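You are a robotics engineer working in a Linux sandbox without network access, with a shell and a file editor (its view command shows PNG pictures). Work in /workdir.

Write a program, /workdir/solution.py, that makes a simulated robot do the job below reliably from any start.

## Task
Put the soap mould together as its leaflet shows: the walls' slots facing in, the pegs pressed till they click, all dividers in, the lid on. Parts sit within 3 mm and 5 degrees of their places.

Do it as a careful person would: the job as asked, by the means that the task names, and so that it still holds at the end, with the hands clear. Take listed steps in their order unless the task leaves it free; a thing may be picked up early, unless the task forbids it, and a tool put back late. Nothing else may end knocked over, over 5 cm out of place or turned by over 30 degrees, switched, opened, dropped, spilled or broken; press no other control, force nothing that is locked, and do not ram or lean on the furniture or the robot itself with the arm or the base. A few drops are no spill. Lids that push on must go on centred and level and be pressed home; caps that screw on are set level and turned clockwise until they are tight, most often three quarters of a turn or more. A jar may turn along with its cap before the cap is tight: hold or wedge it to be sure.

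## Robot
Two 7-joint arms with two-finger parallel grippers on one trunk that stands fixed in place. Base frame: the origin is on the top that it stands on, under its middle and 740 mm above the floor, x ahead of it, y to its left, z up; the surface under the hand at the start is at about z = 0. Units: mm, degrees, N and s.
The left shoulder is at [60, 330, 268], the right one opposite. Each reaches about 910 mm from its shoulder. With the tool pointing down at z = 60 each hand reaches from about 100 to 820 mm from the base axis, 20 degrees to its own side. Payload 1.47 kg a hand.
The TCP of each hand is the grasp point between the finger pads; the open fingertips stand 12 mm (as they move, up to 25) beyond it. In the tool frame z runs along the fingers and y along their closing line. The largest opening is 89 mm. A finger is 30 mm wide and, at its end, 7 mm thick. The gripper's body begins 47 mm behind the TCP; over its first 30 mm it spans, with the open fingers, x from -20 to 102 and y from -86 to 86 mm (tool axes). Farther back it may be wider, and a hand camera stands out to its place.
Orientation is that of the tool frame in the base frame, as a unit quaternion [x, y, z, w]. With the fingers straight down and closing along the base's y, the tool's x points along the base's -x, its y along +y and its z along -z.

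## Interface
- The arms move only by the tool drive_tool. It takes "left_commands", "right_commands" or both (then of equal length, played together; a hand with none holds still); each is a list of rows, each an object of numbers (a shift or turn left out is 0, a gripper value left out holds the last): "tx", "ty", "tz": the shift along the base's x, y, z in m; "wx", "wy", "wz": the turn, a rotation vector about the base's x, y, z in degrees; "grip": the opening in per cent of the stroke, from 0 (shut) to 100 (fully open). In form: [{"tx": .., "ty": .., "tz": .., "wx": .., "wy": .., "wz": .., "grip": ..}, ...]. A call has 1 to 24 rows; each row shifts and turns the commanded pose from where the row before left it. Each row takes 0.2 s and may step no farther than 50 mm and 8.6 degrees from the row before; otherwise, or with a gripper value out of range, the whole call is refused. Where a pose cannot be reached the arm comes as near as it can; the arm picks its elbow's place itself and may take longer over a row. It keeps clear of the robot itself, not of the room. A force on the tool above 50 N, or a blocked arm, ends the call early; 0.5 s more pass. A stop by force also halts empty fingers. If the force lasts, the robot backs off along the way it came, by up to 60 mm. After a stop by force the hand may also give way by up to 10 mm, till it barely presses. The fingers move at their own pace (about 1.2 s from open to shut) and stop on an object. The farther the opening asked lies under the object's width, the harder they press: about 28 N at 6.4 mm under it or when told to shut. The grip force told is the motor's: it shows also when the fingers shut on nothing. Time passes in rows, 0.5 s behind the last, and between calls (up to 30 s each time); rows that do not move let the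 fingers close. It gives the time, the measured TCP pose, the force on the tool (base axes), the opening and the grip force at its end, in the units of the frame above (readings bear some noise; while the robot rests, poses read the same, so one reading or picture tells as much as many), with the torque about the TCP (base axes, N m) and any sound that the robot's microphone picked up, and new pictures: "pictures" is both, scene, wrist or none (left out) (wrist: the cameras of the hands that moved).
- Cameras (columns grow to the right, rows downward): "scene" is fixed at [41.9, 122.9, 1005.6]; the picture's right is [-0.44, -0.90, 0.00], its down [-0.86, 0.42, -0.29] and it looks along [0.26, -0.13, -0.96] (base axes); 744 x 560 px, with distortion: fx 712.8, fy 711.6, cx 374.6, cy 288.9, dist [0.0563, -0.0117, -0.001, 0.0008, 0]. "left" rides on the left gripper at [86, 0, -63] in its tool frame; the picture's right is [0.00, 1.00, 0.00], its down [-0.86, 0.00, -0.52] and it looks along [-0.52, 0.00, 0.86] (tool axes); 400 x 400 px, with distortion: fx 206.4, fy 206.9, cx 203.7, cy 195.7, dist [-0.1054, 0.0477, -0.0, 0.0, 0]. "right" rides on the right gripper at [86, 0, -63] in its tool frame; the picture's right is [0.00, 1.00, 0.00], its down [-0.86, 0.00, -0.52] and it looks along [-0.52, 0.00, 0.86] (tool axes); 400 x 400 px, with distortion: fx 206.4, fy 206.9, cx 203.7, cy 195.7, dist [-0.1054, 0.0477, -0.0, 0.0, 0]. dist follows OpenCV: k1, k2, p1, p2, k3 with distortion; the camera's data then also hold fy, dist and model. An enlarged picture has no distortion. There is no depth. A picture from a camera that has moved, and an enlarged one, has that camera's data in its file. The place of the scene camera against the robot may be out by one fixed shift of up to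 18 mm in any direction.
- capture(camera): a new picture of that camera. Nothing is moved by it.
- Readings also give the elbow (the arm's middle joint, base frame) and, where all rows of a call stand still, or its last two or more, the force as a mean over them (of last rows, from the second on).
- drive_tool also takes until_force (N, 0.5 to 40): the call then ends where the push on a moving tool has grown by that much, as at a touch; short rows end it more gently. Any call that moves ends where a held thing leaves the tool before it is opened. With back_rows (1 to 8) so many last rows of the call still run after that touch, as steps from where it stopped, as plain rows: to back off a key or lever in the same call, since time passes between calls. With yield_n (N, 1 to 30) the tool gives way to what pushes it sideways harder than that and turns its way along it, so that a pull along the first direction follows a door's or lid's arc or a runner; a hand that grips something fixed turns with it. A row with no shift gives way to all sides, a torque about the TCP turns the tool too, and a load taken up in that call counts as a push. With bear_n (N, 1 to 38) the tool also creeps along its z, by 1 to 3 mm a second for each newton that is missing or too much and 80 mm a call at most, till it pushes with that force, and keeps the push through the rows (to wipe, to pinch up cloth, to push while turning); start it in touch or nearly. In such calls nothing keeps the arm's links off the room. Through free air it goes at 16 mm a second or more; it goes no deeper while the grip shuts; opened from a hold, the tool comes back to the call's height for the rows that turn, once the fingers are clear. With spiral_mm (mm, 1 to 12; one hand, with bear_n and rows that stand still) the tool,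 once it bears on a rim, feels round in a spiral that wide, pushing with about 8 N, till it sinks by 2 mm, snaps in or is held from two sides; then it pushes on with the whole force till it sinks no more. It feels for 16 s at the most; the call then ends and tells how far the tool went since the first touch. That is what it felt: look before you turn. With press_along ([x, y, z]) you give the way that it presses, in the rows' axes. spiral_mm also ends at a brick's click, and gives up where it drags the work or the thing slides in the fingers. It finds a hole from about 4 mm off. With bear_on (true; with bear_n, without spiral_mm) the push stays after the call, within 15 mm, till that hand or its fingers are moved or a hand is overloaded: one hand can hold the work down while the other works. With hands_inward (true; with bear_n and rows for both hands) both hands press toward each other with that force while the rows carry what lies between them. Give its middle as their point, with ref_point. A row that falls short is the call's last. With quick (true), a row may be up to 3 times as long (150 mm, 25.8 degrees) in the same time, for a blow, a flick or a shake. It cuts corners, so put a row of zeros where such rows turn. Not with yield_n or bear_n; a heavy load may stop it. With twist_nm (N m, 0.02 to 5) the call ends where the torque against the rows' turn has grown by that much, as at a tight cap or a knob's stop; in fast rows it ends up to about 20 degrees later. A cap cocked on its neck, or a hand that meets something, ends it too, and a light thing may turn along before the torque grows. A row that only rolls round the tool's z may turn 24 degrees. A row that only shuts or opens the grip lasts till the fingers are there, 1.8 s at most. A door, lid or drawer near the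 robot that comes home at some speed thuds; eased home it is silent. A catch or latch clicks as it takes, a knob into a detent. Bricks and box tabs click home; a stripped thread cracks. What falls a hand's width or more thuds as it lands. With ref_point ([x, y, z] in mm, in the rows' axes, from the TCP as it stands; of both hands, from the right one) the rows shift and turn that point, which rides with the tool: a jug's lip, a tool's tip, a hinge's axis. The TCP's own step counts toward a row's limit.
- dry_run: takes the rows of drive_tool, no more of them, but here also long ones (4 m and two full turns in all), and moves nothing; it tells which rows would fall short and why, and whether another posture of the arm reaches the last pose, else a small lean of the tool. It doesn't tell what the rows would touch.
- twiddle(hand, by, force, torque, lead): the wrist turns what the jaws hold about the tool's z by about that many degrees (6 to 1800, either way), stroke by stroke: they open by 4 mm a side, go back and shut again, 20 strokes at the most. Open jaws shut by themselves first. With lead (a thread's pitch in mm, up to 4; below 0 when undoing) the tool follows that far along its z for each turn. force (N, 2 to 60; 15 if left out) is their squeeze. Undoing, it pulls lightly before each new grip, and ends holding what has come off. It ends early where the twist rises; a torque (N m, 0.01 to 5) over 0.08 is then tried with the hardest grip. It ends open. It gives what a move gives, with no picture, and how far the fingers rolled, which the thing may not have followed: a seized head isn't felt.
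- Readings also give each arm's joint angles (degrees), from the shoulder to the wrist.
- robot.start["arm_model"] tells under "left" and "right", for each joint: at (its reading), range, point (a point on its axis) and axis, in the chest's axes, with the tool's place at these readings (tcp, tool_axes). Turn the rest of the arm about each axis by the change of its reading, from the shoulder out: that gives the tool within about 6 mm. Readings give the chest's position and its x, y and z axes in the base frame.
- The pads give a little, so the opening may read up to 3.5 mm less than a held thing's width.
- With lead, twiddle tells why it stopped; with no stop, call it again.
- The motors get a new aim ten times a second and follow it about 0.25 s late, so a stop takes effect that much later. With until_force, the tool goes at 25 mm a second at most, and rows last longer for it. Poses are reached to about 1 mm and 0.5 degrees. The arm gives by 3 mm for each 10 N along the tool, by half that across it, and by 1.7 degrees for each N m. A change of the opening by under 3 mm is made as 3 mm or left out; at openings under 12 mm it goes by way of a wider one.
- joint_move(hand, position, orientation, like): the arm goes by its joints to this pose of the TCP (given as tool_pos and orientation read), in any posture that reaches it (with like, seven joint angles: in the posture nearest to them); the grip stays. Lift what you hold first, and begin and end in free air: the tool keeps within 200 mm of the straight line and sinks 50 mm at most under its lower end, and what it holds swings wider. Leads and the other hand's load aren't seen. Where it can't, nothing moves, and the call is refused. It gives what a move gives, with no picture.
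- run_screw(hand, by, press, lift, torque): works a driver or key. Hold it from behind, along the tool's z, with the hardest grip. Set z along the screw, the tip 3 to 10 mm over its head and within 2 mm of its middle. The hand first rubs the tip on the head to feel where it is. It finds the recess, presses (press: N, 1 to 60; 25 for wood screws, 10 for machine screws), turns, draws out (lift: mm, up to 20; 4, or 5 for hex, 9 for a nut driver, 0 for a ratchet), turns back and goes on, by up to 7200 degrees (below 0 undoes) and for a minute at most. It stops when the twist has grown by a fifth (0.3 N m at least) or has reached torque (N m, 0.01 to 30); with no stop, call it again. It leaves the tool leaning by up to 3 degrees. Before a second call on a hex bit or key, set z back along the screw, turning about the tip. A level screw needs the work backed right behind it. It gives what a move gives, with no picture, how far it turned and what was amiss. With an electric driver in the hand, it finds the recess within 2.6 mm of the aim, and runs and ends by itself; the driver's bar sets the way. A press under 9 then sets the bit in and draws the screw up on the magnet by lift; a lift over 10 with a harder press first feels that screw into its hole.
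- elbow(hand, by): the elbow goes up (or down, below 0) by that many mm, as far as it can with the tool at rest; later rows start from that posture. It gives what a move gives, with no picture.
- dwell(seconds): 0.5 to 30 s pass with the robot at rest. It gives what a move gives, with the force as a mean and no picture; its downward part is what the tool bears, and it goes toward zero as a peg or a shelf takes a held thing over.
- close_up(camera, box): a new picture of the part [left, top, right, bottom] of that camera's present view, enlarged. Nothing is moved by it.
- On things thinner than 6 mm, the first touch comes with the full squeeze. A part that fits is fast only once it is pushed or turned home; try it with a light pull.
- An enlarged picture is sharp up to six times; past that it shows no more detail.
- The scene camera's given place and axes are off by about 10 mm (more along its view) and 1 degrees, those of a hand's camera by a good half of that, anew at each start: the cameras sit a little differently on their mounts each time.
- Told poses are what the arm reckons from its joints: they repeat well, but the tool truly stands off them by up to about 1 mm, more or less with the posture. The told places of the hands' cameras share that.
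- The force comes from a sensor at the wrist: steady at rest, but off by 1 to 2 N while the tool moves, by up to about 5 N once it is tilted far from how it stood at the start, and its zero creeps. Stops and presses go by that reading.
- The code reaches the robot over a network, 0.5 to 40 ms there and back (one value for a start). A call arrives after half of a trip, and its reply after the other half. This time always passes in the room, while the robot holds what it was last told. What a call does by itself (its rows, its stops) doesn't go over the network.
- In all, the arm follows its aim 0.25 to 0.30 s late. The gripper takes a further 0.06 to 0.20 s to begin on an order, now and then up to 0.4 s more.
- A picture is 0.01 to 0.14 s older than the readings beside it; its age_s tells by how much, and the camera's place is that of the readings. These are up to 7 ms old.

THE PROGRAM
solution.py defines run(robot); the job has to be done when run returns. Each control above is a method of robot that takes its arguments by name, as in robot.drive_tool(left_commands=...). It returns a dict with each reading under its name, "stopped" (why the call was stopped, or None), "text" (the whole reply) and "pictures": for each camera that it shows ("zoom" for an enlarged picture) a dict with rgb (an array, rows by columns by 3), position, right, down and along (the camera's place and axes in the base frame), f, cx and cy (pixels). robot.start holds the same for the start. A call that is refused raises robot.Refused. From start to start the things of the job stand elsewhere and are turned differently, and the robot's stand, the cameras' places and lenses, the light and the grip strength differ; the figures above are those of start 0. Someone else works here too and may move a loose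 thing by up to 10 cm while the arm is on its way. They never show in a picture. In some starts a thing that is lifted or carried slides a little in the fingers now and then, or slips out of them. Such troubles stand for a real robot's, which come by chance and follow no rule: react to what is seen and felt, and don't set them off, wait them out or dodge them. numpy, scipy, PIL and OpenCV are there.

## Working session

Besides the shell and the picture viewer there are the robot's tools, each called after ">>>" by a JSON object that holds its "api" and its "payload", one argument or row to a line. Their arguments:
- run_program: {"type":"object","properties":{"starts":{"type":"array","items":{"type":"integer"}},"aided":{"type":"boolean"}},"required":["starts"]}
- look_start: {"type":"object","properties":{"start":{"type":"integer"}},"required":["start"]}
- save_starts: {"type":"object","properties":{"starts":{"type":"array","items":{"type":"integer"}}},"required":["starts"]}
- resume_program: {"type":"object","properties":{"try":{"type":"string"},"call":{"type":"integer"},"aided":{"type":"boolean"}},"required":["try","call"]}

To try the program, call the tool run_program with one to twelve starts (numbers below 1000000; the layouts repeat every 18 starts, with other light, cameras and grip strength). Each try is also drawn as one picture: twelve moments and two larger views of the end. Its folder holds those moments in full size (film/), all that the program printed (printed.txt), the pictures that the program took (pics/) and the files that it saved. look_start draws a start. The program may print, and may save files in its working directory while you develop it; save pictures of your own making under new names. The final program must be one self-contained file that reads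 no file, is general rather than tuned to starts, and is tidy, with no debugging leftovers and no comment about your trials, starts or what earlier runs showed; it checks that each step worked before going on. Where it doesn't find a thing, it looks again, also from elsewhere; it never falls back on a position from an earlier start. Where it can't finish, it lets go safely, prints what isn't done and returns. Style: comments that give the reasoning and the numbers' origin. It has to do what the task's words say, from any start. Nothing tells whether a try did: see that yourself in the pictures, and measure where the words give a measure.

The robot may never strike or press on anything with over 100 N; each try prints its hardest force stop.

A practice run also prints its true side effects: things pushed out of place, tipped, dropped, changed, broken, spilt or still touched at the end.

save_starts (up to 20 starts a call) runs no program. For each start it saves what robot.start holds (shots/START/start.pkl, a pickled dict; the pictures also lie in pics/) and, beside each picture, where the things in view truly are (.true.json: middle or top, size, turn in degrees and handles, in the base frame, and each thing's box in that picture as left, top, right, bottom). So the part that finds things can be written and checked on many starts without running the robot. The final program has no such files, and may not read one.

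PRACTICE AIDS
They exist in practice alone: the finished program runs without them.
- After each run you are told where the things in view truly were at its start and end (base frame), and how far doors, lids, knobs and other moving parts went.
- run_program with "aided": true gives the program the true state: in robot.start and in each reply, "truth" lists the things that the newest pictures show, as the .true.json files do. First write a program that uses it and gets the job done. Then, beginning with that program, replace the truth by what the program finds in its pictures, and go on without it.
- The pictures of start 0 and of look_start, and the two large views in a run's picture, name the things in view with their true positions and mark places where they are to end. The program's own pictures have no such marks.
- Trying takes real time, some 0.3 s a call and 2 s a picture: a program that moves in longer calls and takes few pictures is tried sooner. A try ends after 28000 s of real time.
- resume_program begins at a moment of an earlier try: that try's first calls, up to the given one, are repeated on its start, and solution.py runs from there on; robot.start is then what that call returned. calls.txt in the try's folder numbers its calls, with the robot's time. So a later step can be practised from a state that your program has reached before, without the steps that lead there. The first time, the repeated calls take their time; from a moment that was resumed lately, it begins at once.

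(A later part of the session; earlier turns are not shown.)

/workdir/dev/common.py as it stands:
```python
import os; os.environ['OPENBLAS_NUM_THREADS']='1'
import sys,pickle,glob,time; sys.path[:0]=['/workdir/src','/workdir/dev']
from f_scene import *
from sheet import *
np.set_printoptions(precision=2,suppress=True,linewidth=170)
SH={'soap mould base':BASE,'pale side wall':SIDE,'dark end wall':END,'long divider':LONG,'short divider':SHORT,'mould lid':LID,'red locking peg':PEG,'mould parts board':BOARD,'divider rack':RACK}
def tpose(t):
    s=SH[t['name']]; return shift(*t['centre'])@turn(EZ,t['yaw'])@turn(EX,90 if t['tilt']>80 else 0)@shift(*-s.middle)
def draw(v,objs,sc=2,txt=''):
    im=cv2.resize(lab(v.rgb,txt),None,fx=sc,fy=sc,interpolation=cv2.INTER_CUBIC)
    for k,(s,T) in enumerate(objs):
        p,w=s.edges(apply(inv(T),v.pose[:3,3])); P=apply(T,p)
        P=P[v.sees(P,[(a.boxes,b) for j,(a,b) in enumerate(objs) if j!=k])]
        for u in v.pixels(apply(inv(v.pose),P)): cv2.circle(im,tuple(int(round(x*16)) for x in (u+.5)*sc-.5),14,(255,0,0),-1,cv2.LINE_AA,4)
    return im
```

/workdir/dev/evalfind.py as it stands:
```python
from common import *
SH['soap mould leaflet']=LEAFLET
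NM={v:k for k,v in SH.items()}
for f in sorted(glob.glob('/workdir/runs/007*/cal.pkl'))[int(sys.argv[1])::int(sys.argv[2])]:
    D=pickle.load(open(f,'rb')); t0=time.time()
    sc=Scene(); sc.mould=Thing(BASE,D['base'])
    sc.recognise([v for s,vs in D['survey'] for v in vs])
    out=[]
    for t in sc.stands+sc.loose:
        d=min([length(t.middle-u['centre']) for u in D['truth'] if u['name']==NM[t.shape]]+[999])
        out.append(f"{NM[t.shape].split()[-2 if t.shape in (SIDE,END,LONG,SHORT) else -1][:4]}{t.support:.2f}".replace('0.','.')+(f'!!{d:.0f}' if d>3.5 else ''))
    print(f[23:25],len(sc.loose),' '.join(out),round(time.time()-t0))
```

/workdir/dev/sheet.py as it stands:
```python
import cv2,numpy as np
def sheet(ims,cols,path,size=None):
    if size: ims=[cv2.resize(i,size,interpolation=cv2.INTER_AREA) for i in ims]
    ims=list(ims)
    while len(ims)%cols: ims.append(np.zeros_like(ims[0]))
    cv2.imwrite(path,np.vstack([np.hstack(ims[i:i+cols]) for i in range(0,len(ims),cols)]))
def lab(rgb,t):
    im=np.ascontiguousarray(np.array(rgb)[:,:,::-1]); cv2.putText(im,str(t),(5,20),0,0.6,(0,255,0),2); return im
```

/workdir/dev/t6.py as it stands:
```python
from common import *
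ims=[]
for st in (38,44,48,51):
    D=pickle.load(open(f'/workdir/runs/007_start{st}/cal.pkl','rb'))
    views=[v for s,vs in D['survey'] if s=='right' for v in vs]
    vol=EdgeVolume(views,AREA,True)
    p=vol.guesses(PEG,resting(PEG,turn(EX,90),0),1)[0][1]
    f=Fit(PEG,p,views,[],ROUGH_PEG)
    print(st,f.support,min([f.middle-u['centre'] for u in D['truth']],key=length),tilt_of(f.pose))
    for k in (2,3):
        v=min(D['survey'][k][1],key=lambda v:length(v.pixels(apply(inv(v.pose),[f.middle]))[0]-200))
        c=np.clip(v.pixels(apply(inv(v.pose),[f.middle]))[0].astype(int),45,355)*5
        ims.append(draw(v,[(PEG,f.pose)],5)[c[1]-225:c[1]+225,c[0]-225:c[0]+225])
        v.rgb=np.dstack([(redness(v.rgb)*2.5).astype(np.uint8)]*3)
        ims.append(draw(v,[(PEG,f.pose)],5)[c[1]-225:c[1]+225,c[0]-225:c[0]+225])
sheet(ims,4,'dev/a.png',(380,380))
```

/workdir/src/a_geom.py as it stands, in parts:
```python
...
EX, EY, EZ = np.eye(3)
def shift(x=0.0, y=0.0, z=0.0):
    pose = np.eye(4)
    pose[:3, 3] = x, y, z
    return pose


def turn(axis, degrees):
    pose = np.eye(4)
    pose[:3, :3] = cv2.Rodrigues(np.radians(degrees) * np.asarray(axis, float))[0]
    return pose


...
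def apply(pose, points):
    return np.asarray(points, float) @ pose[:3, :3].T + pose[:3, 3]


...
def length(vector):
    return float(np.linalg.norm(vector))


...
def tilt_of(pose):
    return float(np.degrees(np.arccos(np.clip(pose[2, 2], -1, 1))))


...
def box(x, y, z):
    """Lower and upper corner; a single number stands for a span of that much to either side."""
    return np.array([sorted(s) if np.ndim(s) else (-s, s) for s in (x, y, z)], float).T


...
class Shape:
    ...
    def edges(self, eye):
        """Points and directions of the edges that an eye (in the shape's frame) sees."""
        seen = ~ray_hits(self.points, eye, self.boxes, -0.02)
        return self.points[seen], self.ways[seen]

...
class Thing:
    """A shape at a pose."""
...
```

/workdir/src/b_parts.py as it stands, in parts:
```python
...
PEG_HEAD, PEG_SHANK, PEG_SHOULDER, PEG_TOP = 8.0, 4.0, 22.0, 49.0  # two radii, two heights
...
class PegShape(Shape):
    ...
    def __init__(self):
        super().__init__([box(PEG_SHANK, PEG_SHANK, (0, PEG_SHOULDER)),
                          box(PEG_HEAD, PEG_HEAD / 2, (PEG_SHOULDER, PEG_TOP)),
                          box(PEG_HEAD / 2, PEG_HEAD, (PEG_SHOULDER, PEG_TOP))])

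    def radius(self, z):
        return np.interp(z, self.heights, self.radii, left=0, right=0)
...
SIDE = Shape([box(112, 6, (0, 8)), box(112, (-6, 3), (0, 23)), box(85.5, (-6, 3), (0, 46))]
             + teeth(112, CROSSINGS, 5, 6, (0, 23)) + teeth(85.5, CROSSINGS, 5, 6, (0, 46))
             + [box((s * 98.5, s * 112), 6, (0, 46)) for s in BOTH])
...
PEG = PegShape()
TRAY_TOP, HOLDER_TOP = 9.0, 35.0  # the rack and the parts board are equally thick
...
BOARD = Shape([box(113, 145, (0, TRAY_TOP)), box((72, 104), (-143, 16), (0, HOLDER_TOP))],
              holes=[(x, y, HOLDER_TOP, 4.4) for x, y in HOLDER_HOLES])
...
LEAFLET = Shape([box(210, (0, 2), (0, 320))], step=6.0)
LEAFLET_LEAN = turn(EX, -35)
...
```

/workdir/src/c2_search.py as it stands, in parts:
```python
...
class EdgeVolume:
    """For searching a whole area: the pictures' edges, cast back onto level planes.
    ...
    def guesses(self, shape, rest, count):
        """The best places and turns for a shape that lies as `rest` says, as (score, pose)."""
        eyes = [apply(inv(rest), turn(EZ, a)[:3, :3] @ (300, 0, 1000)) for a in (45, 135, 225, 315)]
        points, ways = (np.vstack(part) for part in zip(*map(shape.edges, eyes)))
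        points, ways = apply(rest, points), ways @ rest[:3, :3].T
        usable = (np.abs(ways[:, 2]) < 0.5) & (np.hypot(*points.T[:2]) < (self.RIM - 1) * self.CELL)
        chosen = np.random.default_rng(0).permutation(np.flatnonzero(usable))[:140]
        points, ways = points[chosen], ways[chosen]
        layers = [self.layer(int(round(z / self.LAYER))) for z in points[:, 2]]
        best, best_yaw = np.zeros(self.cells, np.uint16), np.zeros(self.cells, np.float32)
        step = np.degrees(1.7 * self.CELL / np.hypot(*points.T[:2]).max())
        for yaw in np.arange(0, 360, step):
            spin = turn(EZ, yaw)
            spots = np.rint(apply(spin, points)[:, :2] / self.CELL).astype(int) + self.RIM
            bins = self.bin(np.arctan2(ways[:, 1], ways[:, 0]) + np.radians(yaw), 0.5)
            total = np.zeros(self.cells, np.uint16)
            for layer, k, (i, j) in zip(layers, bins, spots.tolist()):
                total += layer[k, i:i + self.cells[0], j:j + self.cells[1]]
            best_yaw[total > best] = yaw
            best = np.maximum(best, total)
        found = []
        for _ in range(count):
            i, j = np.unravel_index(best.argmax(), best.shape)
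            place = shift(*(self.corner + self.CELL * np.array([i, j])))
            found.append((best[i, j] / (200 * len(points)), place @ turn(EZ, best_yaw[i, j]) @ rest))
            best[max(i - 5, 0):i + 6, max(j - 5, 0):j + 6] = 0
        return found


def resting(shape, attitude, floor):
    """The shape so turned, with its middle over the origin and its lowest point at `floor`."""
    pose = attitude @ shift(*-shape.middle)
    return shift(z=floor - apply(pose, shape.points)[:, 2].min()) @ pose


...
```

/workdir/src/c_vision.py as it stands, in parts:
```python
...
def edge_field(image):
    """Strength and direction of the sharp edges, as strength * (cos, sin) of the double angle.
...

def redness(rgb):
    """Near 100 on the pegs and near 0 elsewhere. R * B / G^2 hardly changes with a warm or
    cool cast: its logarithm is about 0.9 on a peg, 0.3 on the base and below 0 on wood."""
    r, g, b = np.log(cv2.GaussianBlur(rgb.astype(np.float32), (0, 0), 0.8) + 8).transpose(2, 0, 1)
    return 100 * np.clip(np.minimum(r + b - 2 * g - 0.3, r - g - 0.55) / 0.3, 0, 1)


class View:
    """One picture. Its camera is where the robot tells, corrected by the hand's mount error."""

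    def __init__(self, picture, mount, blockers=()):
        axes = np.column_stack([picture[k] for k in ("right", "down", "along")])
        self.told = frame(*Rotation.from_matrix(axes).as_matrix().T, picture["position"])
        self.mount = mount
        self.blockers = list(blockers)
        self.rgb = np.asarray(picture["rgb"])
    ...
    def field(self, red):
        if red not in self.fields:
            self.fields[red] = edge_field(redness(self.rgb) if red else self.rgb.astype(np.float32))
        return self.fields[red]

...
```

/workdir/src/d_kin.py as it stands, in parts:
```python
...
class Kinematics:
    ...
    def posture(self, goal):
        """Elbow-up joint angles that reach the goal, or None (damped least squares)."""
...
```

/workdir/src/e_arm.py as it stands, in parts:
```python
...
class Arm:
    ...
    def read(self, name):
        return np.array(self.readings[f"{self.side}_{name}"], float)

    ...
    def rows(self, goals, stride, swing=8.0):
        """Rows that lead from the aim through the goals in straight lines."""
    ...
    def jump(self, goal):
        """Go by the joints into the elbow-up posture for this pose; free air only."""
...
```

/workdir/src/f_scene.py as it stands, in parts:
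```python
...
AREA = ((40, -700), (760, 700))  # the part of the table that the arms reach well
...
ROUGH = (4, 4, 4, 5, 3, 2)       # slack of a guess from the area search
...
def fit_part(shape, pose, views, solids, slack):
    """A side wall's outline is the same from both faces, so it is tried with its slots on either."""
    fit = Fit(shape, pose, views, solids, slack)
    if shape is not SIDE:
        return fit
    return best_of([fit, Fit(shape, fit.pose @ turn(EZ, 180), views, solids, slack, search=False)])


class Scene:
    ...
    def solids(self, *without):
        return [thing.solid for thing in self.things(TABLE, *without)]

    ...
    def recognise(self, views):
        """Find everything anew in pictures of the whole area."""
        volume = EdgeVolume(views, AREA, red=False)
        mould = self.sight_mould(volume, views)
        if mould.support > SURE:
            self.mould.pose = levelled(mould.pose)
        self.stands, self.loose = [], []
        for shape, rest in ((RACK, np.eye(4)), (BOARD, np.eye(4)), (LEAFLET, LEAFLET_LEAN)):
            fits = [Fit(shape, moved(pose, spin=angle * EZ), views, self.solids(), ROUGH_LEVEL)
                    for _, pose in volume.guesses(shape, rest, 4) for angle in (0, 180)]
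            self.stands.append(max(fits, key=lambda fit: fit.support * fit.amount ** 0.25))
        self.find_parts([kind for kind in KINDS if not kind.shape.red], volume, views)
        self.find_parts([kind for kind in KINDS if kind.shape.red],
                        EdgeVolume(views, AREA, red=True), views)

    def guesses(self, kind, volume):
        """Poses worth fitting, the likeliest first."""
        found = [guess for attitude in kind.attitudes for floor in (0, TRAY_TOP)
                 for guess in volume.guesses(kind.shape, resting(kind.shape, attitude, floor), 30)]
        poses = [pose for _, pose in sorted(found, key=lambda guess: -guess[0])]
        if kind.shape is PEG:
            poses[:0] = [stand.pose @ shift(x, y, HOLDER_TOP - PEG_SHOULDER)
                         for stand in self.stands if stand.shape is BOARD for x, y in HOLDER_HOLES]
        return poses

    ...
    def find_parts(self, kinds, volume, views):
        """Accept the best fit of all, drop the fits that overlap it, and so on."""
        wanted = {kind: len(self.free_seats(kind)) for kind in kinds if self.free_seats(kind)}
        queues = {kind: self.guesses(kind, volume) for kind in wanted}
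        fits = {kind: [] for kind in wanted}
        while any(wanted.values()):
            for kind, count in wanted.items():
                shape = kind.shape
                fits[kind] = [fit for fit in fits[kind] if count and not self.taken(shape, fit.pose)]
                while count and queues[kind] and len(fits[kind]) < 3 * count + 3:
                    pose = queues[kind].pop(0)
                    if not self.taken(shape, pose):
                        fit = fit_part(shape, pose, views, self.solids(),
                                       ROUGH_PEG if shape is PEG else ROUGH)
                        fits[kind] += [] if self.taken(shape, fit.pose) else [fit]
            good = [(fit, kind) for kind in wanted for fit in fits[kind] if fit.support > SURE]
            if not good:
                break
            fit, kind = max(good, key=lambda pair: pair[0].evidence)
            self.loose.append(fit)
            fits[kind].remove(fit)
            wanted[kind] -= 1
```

View /workdir/dev/a.png

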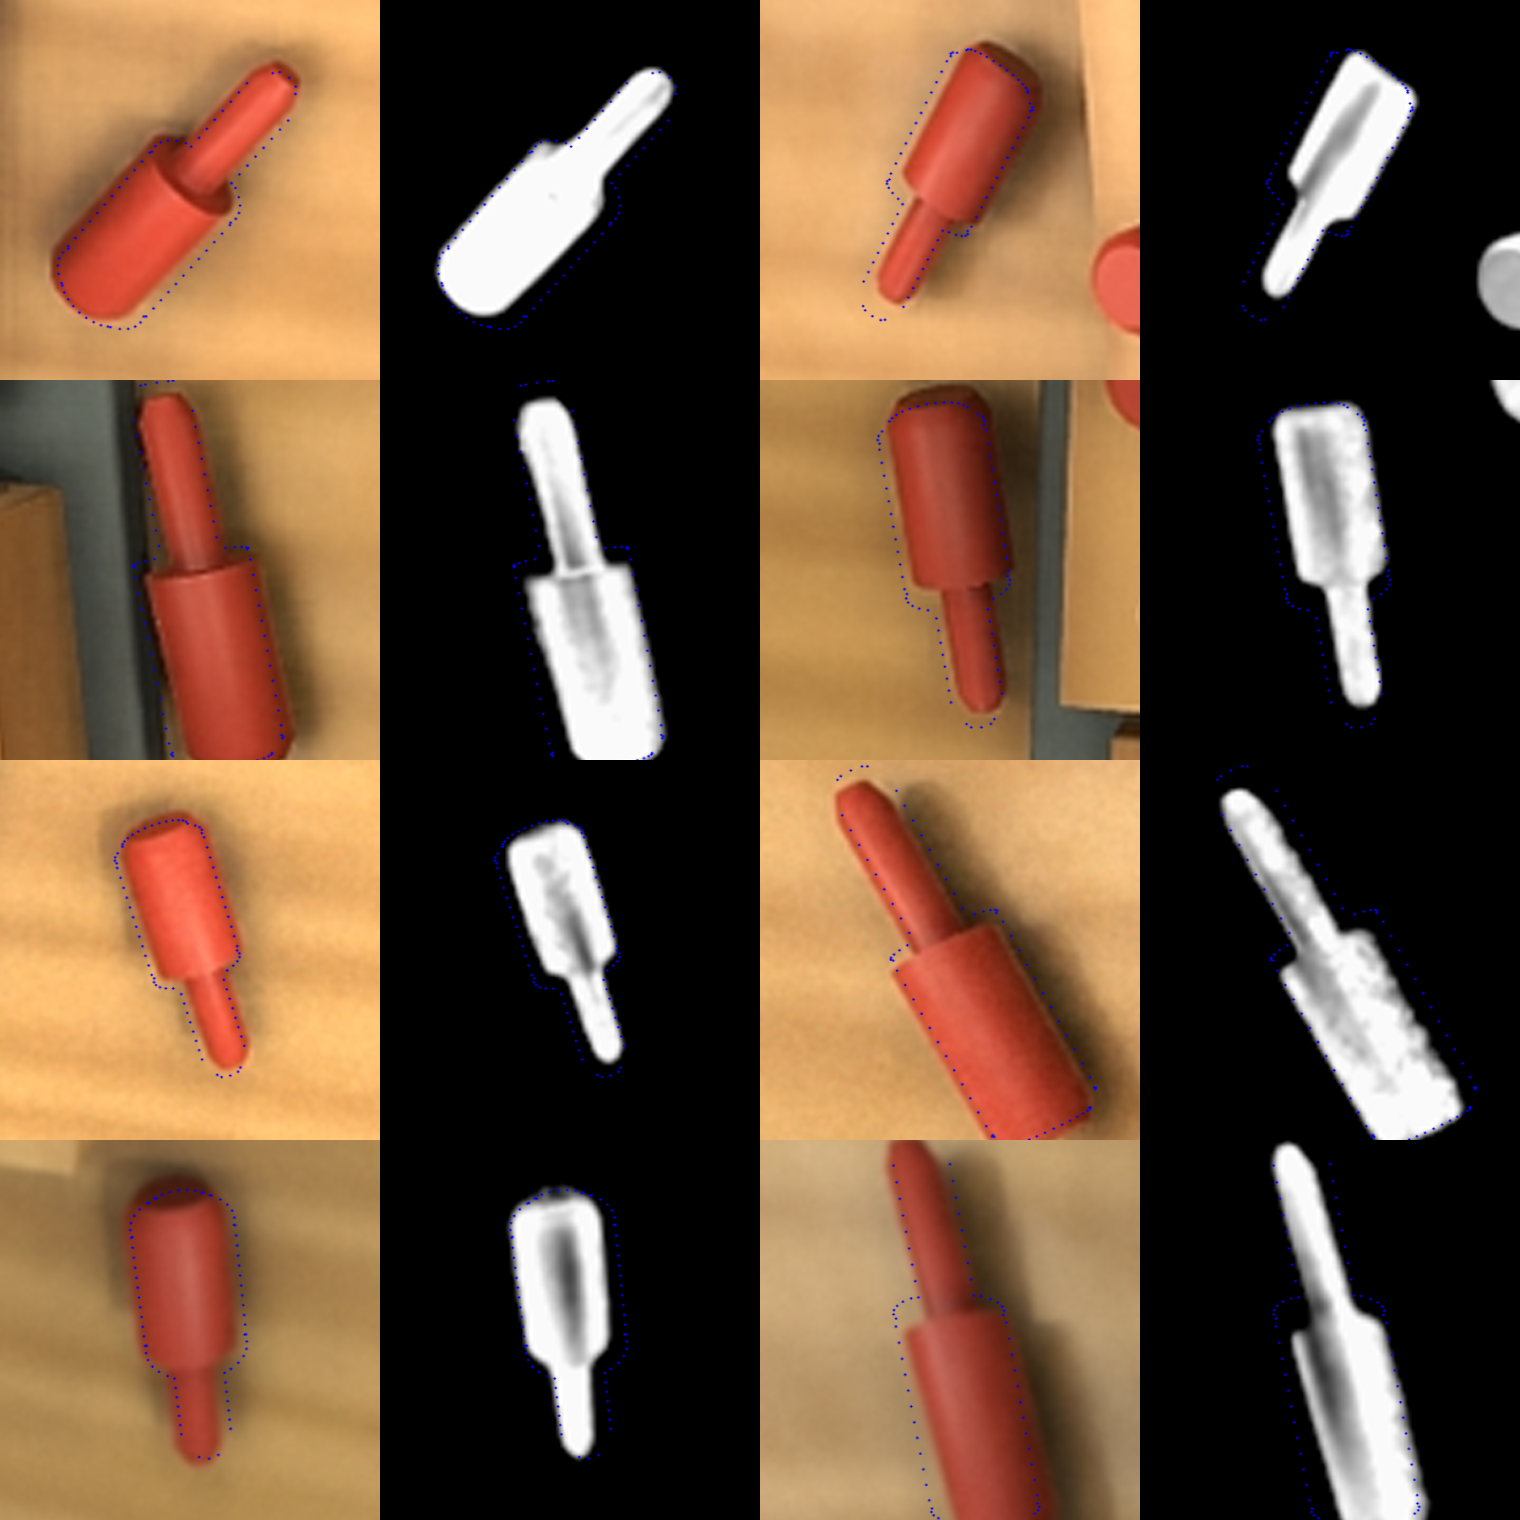

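```bash
cd /workdir; python3 - <<'E'
p='src/c_vision.py'; s=open(p).read()
a=s.index('def redness'); b=s.index('class View')
s=s[:a]+'''def redness(rgb):
    """1 on and just around the pegs, 0 elsewhere. R * B / G^2 hardly changes with a warm or
    cool cast: its logarithm is about 0.9 on a peg, 0.3 on the base and below 0 on wood."""
    r, g, b = np.log(cv2.GaussianBlur(rgb.astype(np.float32), (0, 0), 1.2) + 8).transpose(2, 0, 1)
    red = np.clip(np.minimum(r + b - 2 * g - 0.3, r - g - 0.55) / 0.15, 0, 1)
    return cv2.dilate(red, np.ones((11, 11)))


'''+s[b:]
s=s.replace('''            self.fields[red] = edge_field(redness(self.rgb) if red else self.rgb.astype(np.float32))
''','''            self.fields[red] = (self.field(False) * redness(self.rgb)[..., None] if red
                                else edge_field(self.rgb.astype(np.float32)))
''')
open(p,'w').write(s)
p='src/b_parts.py'; s=open(p).read()
s=s.replace('''                          box(PEG_HEAD / 2, PEG_HEAD, (PEG_SHOULDER, PEG_TOP))])
''','''                          box(PEG_HEAD / 2, PEG_HEAD, (PEG_SHOULDER, PEG_TOP))])
        self.core = np.outer(np.linspace(PEG_SHOULDER + 4, PEG_TOP - 4, 5), EZ)
''')
open(p,'w').write(s)
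p='src/f_scene.py'; s=open(p).read()
a=s.index('        found = [guess for attitude'); b=s.index('        if kind.shape is PEG:\n            poses[:0]')
s=s[:a]+'''        ranked = [sorted((guess for floor in (0, TRAY_TOP) for guess in
                          volume.guesses(kind.shape, resting(kind.shape, attitude, floor), 30)),
                         key=lambda guess: -guess[0]) for attitude in kind.attitudes]
        poses = [pose for rank in zip(*ranked) for _, pose in rank]
'''+s[b:]
s=s.replace("len(fits[kind]) < 3 * count + 3:","len(fits[kind]) < (count + 3) * len(kind.attitudes):")
open(p,'w').write(s)
E
sed -i 's/redness(v.rgb)\*2.5/np.minimum(np.hypot(*v.field(True).T).T*20,255)/' dev/t6.py; python3 dev/t6.py
(python3 dev/evalfind.py 0 2 > /tmp/a & python3 dev/evalfind.py 1 2 > /tmp/b; wait; cat /tmp/a /tmp/b)
```

```text
38 0.7272219363745437 [-0.29 -0.44  0.24] 92.33895195051346
44 0.7611495534915987 [-0.18  0.06  0.6 ] 90.74942166998932
48 0.7316830965685276 [-0.78 -1.31 -0.18] 97.14530971214565
51 0.5134490586033935 [ 0.14 -0.54 -2.98] 88.48519804283777
36 13 rack.61 boar.69 leaf.60!!135 side.84 side.71 lid.80 end.74 end.75 long.78 shor.90 shor.84 shor.87 peg.88 peg.89 peg.63 peg.65 30
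40 13 rack.53 boar.64 leaf.78!!731 end.70 side.65 lid.75 end.75 long.75 shor.85 side.65 shor.80 shor.85 peg.70 peg.68 peg.86 peg.63 30
44 13 rack.49 boar.75 leaf.68!!37 lid.79 end.74 end.77 side.65 side.63 shor.86 shor.81 shor.83 long.64!!389 peg.76 peg.90 peg.66 peg.78 29
47 13 rack.52 boar.65 leaf.53!!105 lid.79 side.65 end.69 end.69 long.73 shor.89 shor.82 shor.78 side.69!!344 peg.66 peg.83 peg.81 peg.58 31
50 12 rack.60 boar.57 leaf.73!!731 long.80 side.70 side.81 lid.66 end.66 shor.87 shor.86 shor.80 end.65 peg.65 peg.55!!4 peg.74 29
52 13 rack.55 boar.65 leaf.79!!767 end.70 lid.77 side.70 end.72 long.86 shor.91 side.68 shor.91 shor.88 peg.61 peg.65 peg.82 peg.58 31
38 13 rack.56 boar.69 leaf.81!!748 lid.81 end.80 long.80 side.67 shor.87 end.80 shor.86 shor.82 side.62 peg.73 peg.84 peg.89 peg.89 28
41 12 rack.55 boar.70 leaf.84!!761 side.72 long.83 end.74 end.73 lid.75 shor.90 shor.88 shor.83 peg.63 peg.65 peg.64 peg.66 31
46 13 rack.52 boar.73 leaf.69!!38 end.75 end.71 lid.76 side.70 side.69 long.79 shor.88 shor.88 shor.84 peg.77 peg.76 peg.64 peg.61 28
48 13 rack.51 boar.78 leaf.48!!158 lid.84 end.77 side.66 end.77 long.76 shor.81 side.65 shor.85 shor.76 peg.72 peg.73 peg.76 peg.68 31
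51 13 rack.54 boar.65 leaf.46!!163 side.74 lid.80 long.83 end.69 end.68 side.71 shor.90 shor.90 shor.82 peg.84 peg.85 peg.64 peg.58 31
53 11 rack.59 boar.60 leaf.31!!320 end.79 lid.75 end.78 long.66!!291 shor.91 shor.85 shor.74 peg.69 peg.71 peg.73 peg.89 29
```

View /workdir/dev/a.png

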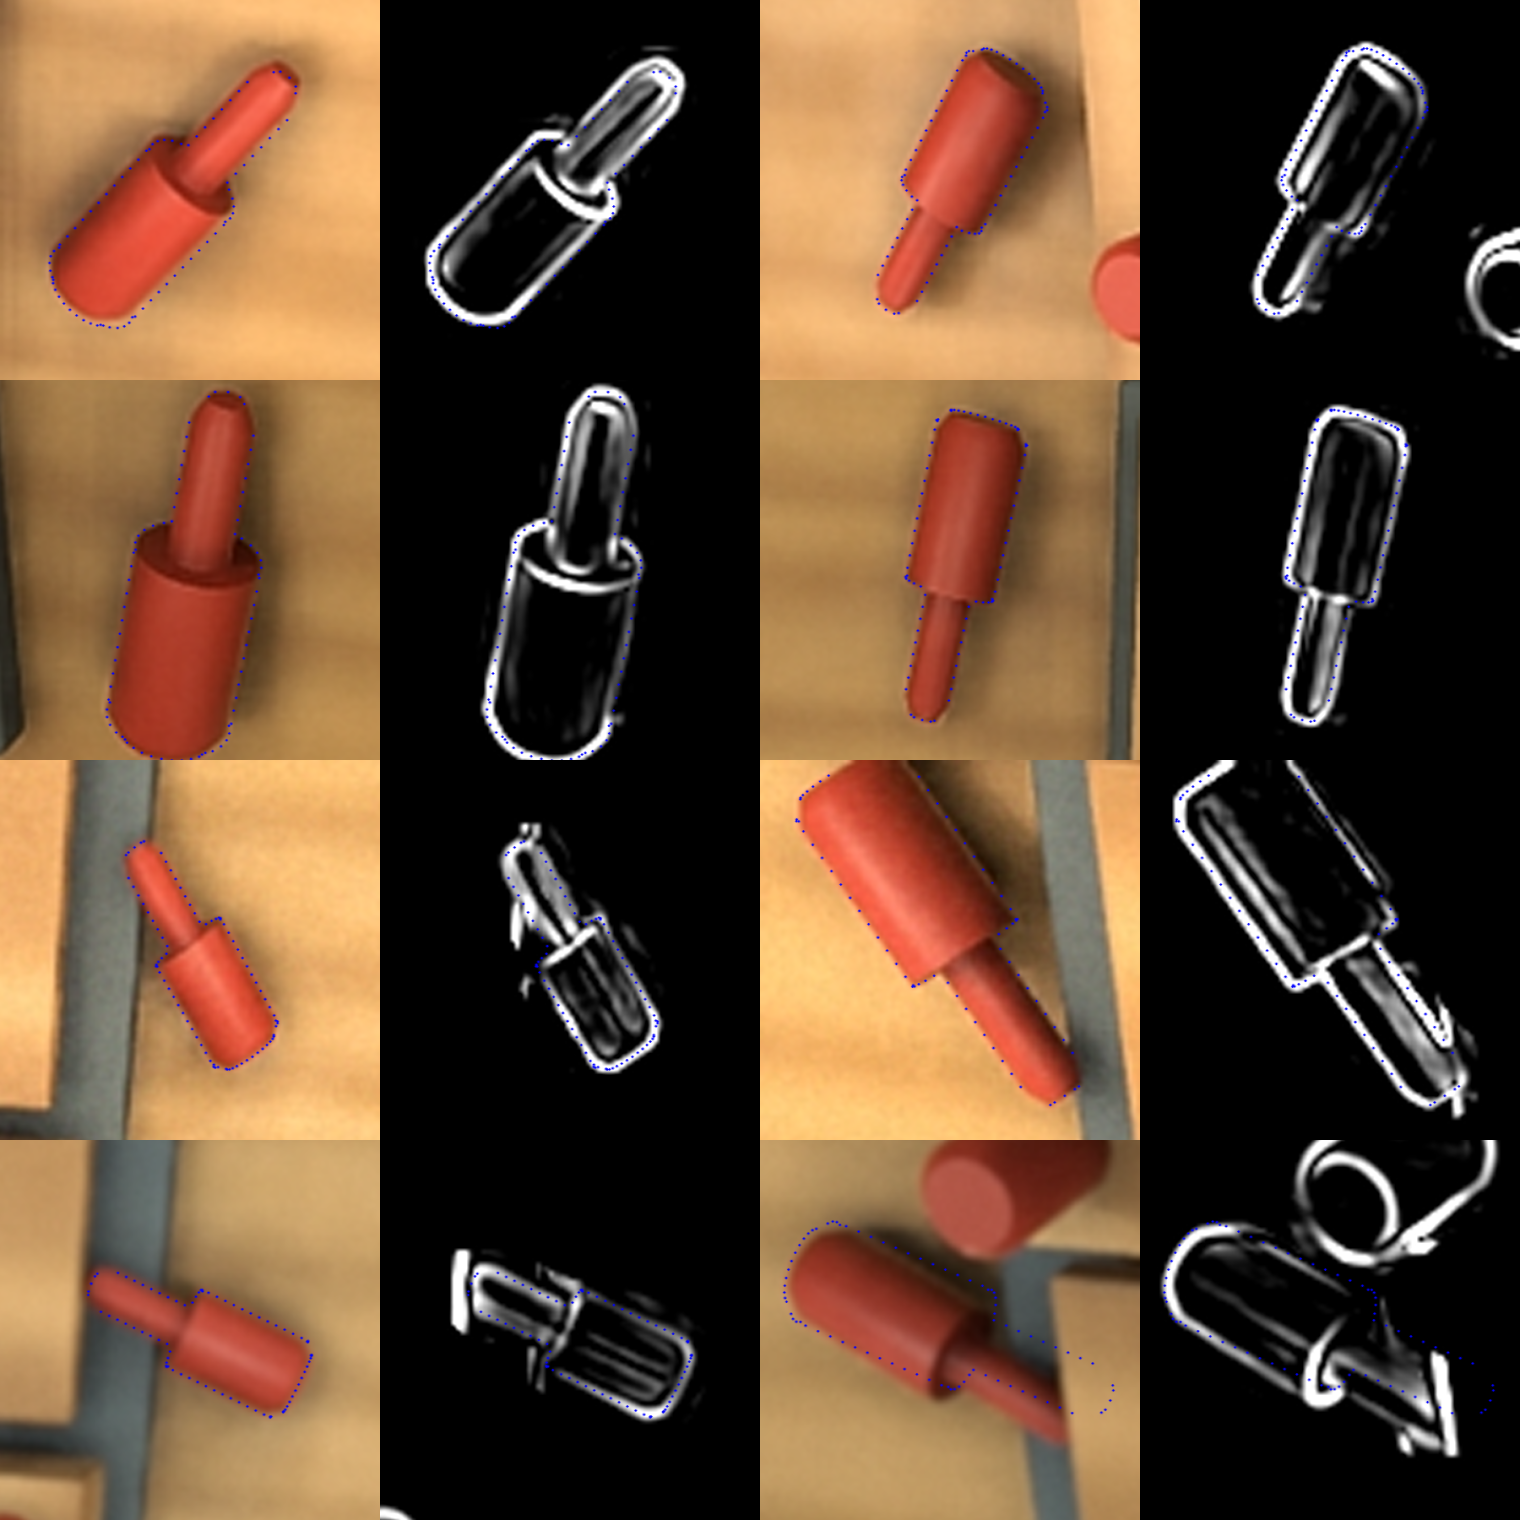

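```bash
cd /workdir; python3 - <<'E'
p='src/c_vision.py'; s=open(p).read()
a=s.index('def redness'); b=s.index('class View')
s=s[:a]+'''def red_edge_field(rgb):
    """The changes of hue around the red pegs; shading and shadows leave the hue as it is.

    R * B / G^2 hardly changes with a warm or cool cast: its logarithm is about 0.9 on a peg,
    0.3 on the base and below 0 on wood."""
    r, g, b = np.log(rgb.astype(np.float32) + 12).transpose(2, 0, 1)
    red = np.minimum(*(cv2.GaussianBlur(c, (0, 0), 1.5) for c in (r + b - 2 * g - 0.3, r - g - 0.5)))
    near = cv2.dilate(np.clip(red / 0.15, 0, 1), np.ones((11, 11)))
    return edge_field(150 * (r - g)) * near[..., None]


'''+s[b:]
s=s.replace('''(self.field(False) * redness(self.rgb)[..., None] if red
                                else edge_field''','''(red_edge_field(self.rgb) if red
                                else edge_field''')
open(p,'w').write(s)
p='src/f_scene.py'; s=open(p).read()
s=s.replace("(BOARD, np.eye(4)), (LEAFLET, LEAFLET_LEAN)):","(BOARD, np.eye(4))):")
open(p,'w').write(s)
E
python3 dev/t6.py
(python3 dev/evalfind.py 0 2 > /tmp/a & python3 dev/evalfind.py 1 2 > /tmp/b; wait; cat /tmp/a /tmp/b)
cat > dev/t7.py <<'E'
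from common import *
D=pickle.load(open('/workdir/runs/007_start41/cal.pkl','rb'))
T=[(SIDE,tpose(t)) for t in D['truth'] if 'side' in t['name']]; print([t for t in D['truth'] if 'side' in t['name']])
sheet([draw(D['full'][k][1][0],T,2) for k in (0,1)],2,'dev/b.png')
E
python3 dev/t7.py
```

```text
38 0.7827692619627831 [-0.27 -0.54  0.07] 92.37441449272559
44 0.8451272920565284 [ 0.28 -0.49  0.68] 90.54710869709349
48 0.8036011524038141 [-1.09 -1.55  0.85] 90.25437696060659
51 0.7725191161828393 [-0.64 -0.04  0.52] 87.7881274015179
36 13 rack.61 boar.69 side.84 side.71 lid.80 end.74 end.75 long.78 shor.90 shor.84 shor.87 peg.78 peg.85 peg.78 peg.88 27
40 13 rack.53 boar.64 end.70 side.65 lid.75 end.75 long.75 shor.85 side.65 shor.80 shor.85 peg.81 peg.79 peg.78 peg.87 27
44 13 rack.49 boar.75 lid.79 end.74 end.77 side.65 side.63 shor.86 shor.81 shor.83 long.64!!389 peg.84 peg.80 peg.85 peg.90 27
47 12 rack.52 boar.65 lid.79 side.65 end.69 end.69 long.73 shor.89 shor.82 shor.78 peg.79 peg.76 peg.86 peg.78 26
50 13 rack.60 boar.57 long.80 side.70 side.81 lid.66 end.66 shor.87 shor.86 shor.80 end.65 peg.73 peg.77 peg.70 peg.74 25
52 13 rack.55 boar.65 end.70 lid.77 side.70 end.72 long.86 shor.91 side.68 shor.91 shor.88 peg.75 peg.81 peg.75 peg.85 27
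38 13 rack.56 boar.69 lid.81 end.80 long.80 side.67 shor.87 end.80 shor.86 shor.82 side.62 peg.78 peg.88 peg.88 peg.88 26
41 12 rack.55 boar.70 side.72 long.83 end.74 end.73 lid.75 shor.90 shor.88 shor.83 peg.77 peg.77 peg.78 peg.79 27
46 13 rack.52 boar.73 end.75 end.71 lid.76 side.70 side.69 long.79 shor.88 shor.88 shor.84 peg.81 peg.78 peg.82 peg.82 25
48 13 rack.51 boar.78 lid.84 end.77 side.66 end.77 long.76 shor.81 side.65 shor.85 shor.76 peg.80 peg.81 peg.76 peg.82 27
51 13 rack.54 boar.65 side.74 lid.80 long.83 end.69 end.68 side.71 shor.90 shor.90 shor.82 peg.77 peg.73 peg.85 peg.76 26
53 12 rack.59 boar.60 end.79 long.77 side.70 lid.75 end.78 shor.88 shor.85 shor.80 peg.80 peg.84 peg.83 peg.88 25
[{'name': 'pale side wall', 'centre': [250.0, 271.0, 32.0], 'size': [224.0, 12.0, 46.0], 'yaw': -72.0, 'tilt': 0, 'foot_top_z': [9.0, 55.0]}, {'name': 'pale side wall', 'centre': [309.0, 324.0, 32.0], 'size': [224.0, 12.0, 46.0], 'yaw': -72.0, 'tilt': 0, 'foot_top_z': [9.0, 55.0]}]
```

View /workdir/dev/b.png

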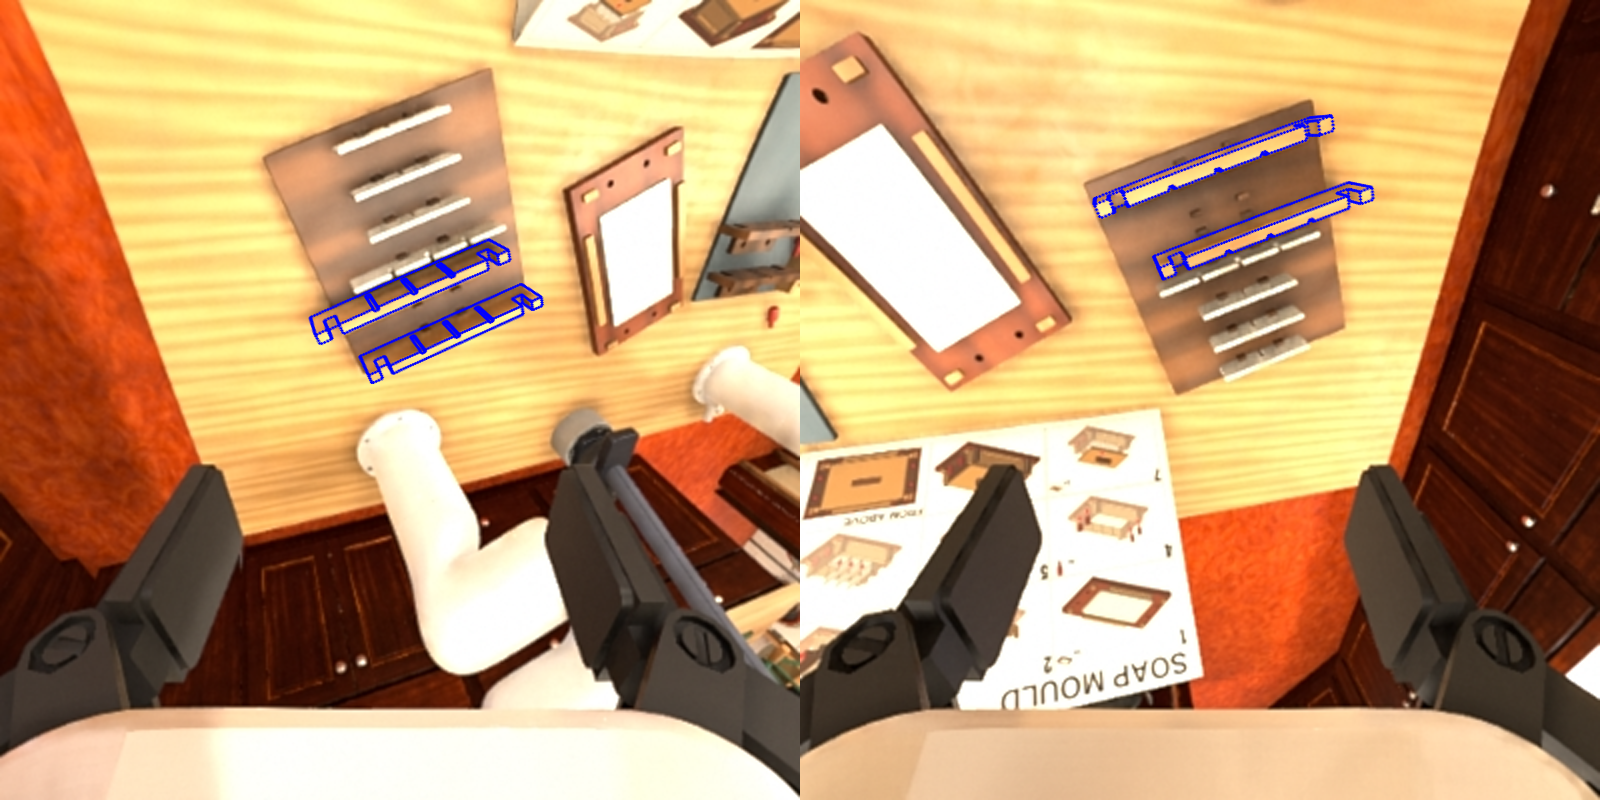

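```bash
cd /workdir; cat > dev/t5.py <<'E'
from common import *
for st,ki,nm in ((41,0,'pale side wall'),(47,0,'pale side wall'),(53,0,'pale side wall'),(44,3,'long divider')):
    D=pickle.load(open(f'/workdir/runs/007_start{st}/cal.pkl','rb'))
    sc=Scene(); sc.mould=Thing(BASE,D['base']); views=[v for s,vs in D['survey'] for v in vs]
    kind=KINDS[ki]; vol=EdgeVolume(views,AREA,False); G=sc.guesses(kind,vol)
    for t in D['truth']:
        if t['name']!=nm: continue
        f=fit_part(kind.shape,tpose(t),views,sc.solids(),ROUGH)
        d=[(round(length(apply(p,kind.shape.middle)-t['centre'])),k,round(tilt_of(p))) for k,p in enumerate(G)]
        print(st,t['centre'],round(f.support,2),[(x,round(fit_part(kind.shape,G[x[1]],views,sc.solids(),ROUGH).support,2)) for x in sorted(d)[:3]])
E
python3 dev/t5.py
```

```text
41 [250.0, 271.0, 32.0] 0.71 [((1, 26, 0), 0.71), ((9, 106, 0), 0.71), ((72, 8, 0), 0.48)]
41 [309.0, 324.0, 32.0] 0.72 [((1, 0, 0), 0.72), ((9, 10, 0), 0.7), ((11, 2, 0), 0.39)]
47 [232.0, 360.0, 32.0] 0.58 [((0, 58, 0), 0.58), ((70, 20, 0), 0.49), ((70, 78, 0), 0.48)]
47 [292.0, 319.0, 32.0] 0.65 [((1, 0, 0), 0.65), ((10, 32, 0), 0.65), ((12, 18, 0), 0.51)]
53 [175.0, 396.0, 23.0] 0.67 [((2, 60, 0), 0.67), ((92, 82, 0), 0.45), ((99, 94, 0), 0.48)]
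53 [260.0, 335.0, 32.0] 0.7 [((1, 2, 0), 0.7), ((11, 94, 0), 0.48), ((15, 84, 0), 0.5)]
44 [360.0, 432.0, 25.0] 0.72 [((0, 26, 0), 0.72), ((12, 72, 0), 0.72), ((12, 80, 0), 0.55)]
```

```bash
cd /workdir; python3 - <<'E'
p='src/c2_search.py'; s=open(p).read()
s=s.replace('''        chosen = np.random.default_rng(0).permutation(np.flatnonzero(usable))[:140]
''','''        # Long straight lines are everywhere, so the few edges across them get an equal say.
        across = np.abs(ways[:, 0]) < 0.7
        chosen = np.concatenate([np.resize(np.random.default_rng(0).permutation(group), 70)
                                 for group in map(np.flatnonzero, (usable & across, usable & ~across))
                                 if len(group)])
''')
open(p,'w').write(s)
E
python3 dev/t5.py
```

```text
41 [250.0, 271.0, 32.0] 0.71 [((1, 2, 0), 0.71), ((9, 10, 0), 0.71), ((13, 58, 0), 0.51)]
41 [309.0, 324.0, 32.0] 0.72 [((1, 0, 0), 0.72), ((9, 4, 0), 0.7), ((12, 12, 0), 0.39)]
47 [232.0, 360.0, 32.0] 0.58 [((0, 2, 0), 0.58), ((9, 44, 0), 0.58), ((12, 112, 0), 0.41)]
47 [292.0, 319.0, 32.0] 0.65 [((1, 0, 0), 0.65), ((10, 4, 0), 0.65), ((13, 32, 0), 0.54)]
53 [175.0, 396.0, 23.0] 0.67 [((2, 2, 0), 0.67), ((92, 102, 0), 0.45), ((98, 14, 0), 0.48)]
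53 [260.0, 335.0, 32.0] 0.7 [((1, 0, 0), 0.7), ((9, 24, 0), 0.7), ((13, 14, 0), 0.48)]
44 [360.0, 432.0, 25.0] 0.72 [((1, 0, 0), 0.72), ((10, 6, 0), 0.72), ((43, 12, 0), 0.52)]
```

```bash
cd /workdir
cat > solution.py <<'E'
import sys,pickle; sys.path[:0]=['/workdir/dev','/workdir/src']
from e_arm import *
def run(robot):
    rd=dict(robot.start)
    L,R=[Arm(robot,s,rd) for s in ('left','right')]
    print(R.model.low,R.model.high)
    L.jump(shift(150,640,300)@turn(EZ,74)@DOWN)
    out=[];texts={}
    for yaw in (0,90,130):
        base=shift(60,-330,0)@turn(EZ,-20)
        R.jump(base@shift(300,0,150)@turn(EZ,yaw)@DOWN)
        for lean in (0,15):
          for z in (30,110):
            row=''
            for r in (100,115,130,145,160,180,200):
                g=base@shift(r,0,z)@turn(EY,lean)@turn(EZ,yaw)@DOWN
                t=robot.dry_run(right_commands=R.rows([g],40))['text']
                ok='every row is in reach' in t
                row+=('Y' if ok else 'n')+('k' if R.model.posture(g) is not None else '-')+' '
                if not ok: texts[t[-160:]]=1
            print(yaw,lean,z,row)
    print(list(texts)[:4])
E
```

```text
(no output)
```

>>> {"api": "run_program", "payload": {
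  "starts": [14],
  "aided": true
}}

```text
start 14: the program ran to its end; ended at 12 s after 88 calls; force stops 0; side effects: none; picture: runs/008_start14/film.png
truly, at the start (base frame, mm): soap mould base middle [271.0, 41.0, 12.0], turned 2.0 degrees; pale side wall middle [159.0, 311.0, 6.0], turned -89.0 degrees; pale side wall middle [257.0, 320.0, 32.0], turned -89.0 degrees; long divider middle [305.0, 321.0, 25.0], turned -89.0 degrees; short divider middle [347.0, 321.0, 25.0], turned -89.0 degrees; short divider middle [389.0, 322.0, 25.0], turned -89.0 degrees; short divider middle [431.0, 323.0, 25.0], turned -89.0 degrees; dark end wall middle [208.0, -200.0, 32.0], turned -90.0 degrees; dark end wall middle [280.0, -200.0, 32.0], turned -90.0 degrees; mould lid middle [464.0, -312.0, 26.0], turned 179.0 degrees; red locking peg middle [200.0, -318.0, 38.0], turned -90.0 degrees; red locking peg middle [458.0, -207.0, 17.0], turned -92.0 degrees; red locking peg middle [236.0, -386.0, 8.0], turned 74.0 degrees; red locking peg middle [194.0, -356.0, 8.0], turned -76.0 degrees; mould parts board middle [325.0, -230.0, 18.0], turned -90.0 degrees; soap mould leaflet middle [580.0, 50.0, 133.0], turned -90.0 degrees
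truly, at the end (base frame, mm): soap mould base middle [271.0, 41.0, 12.0], turned 2.0 degrees; pale side wall middle [159.0, 311.0, 6.0], turned -89.0 degrees; pale side wall middle [257.0, 320.0, 32.0], turned -89.0 degrees; long divider middle [305.0, 321.0, 25.0], turned -89.0 degrees; short divider middle [347.0, 321.0, 25.0], turned -89.0 degrees; short divider middle [389.0, 322.0, 25.0], turned -89.0 degrees; short divider middle [431.0, 323.0, 25.0], turned -89.0 degrees; dark end wall middle [208.0, -200.0, 32.0], turned -90.0 degrees; dark end wall middle [280.0, -200.0, 32.0], turned -90.0 degrees; mould lid middle [464.0, -312.0, 26.0], turned 179.0 degrees; red locking peg middle [200.0, -318.0, 38.0], turned -90.0 degrees; red locking peg middle [458.0, -207.0, 17.0], turned -92.0 degrees; red locking peg middle [236.0, -386.0, 8.0], turned 74.0 degrees; red locking peg middle [194.0, -356.0, 8.0], turned -76.0 degrees; mould parts board middle [325.0, -230.0, 18.0], turned -90.0 degrees
[-175. -116. -175.   -3. -175.  -95. -175.] [175. 118. 175. 181. 175. 178. 175.]
0 0 30 n- n- n- n- n- Y- Y- 
0 0 110 n- n- Y- Y- Y- Y- Yk 
0 15 30 n- Y- Y- Y- Yk Yk Yk 
0 15 110 Y- Yk Yk Yk Yk Yk Yk 
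90 0 30 n- n- n- n- n- Y- Y- 
90 0 110 n- n- n- n- Y- Y- Yk 
90 15 30 n- n- n- Y- Yk Yk Yk 
90 15 110 n- nk nk Yk Yk Yk Yk 
130 0 30 n- n- n- n- n- Y- Y- 
130 0 110 n- n- Y- Y- Y- Y- Yk 
130 15 30 n- n- Y- Y- Yk Yk Yk 
130 15 110 n- nk Yk Yk Yk Yk Yk 
['rt by 34.0 mm and 0.0 degrees; no clear posture reaches the last pose from here; it does with the tool turned by [-13.0, 27.0, 0.0] degrees about the base axes)', 'ort by 22.0 mm and 0.0 degrees; no clear posture reaches the last pose from here; it does with the tool turned by [-6.0, 14.0, 0.0] degrees about the base axes)', 'd fall short: row 5, 6 (row 5: joint 2, 4 at its end (1 is at the shoulder); short by 11.0 mm and 0.0 degrees; another posture of the arm reaches the last pose)', 'd would fall short: row 5 (row 5: joint 4 at its end (1 is at the shoulder); short by 34.0 mm and 0.0 degrees; another posture of the arm reaches the last pose)']
```

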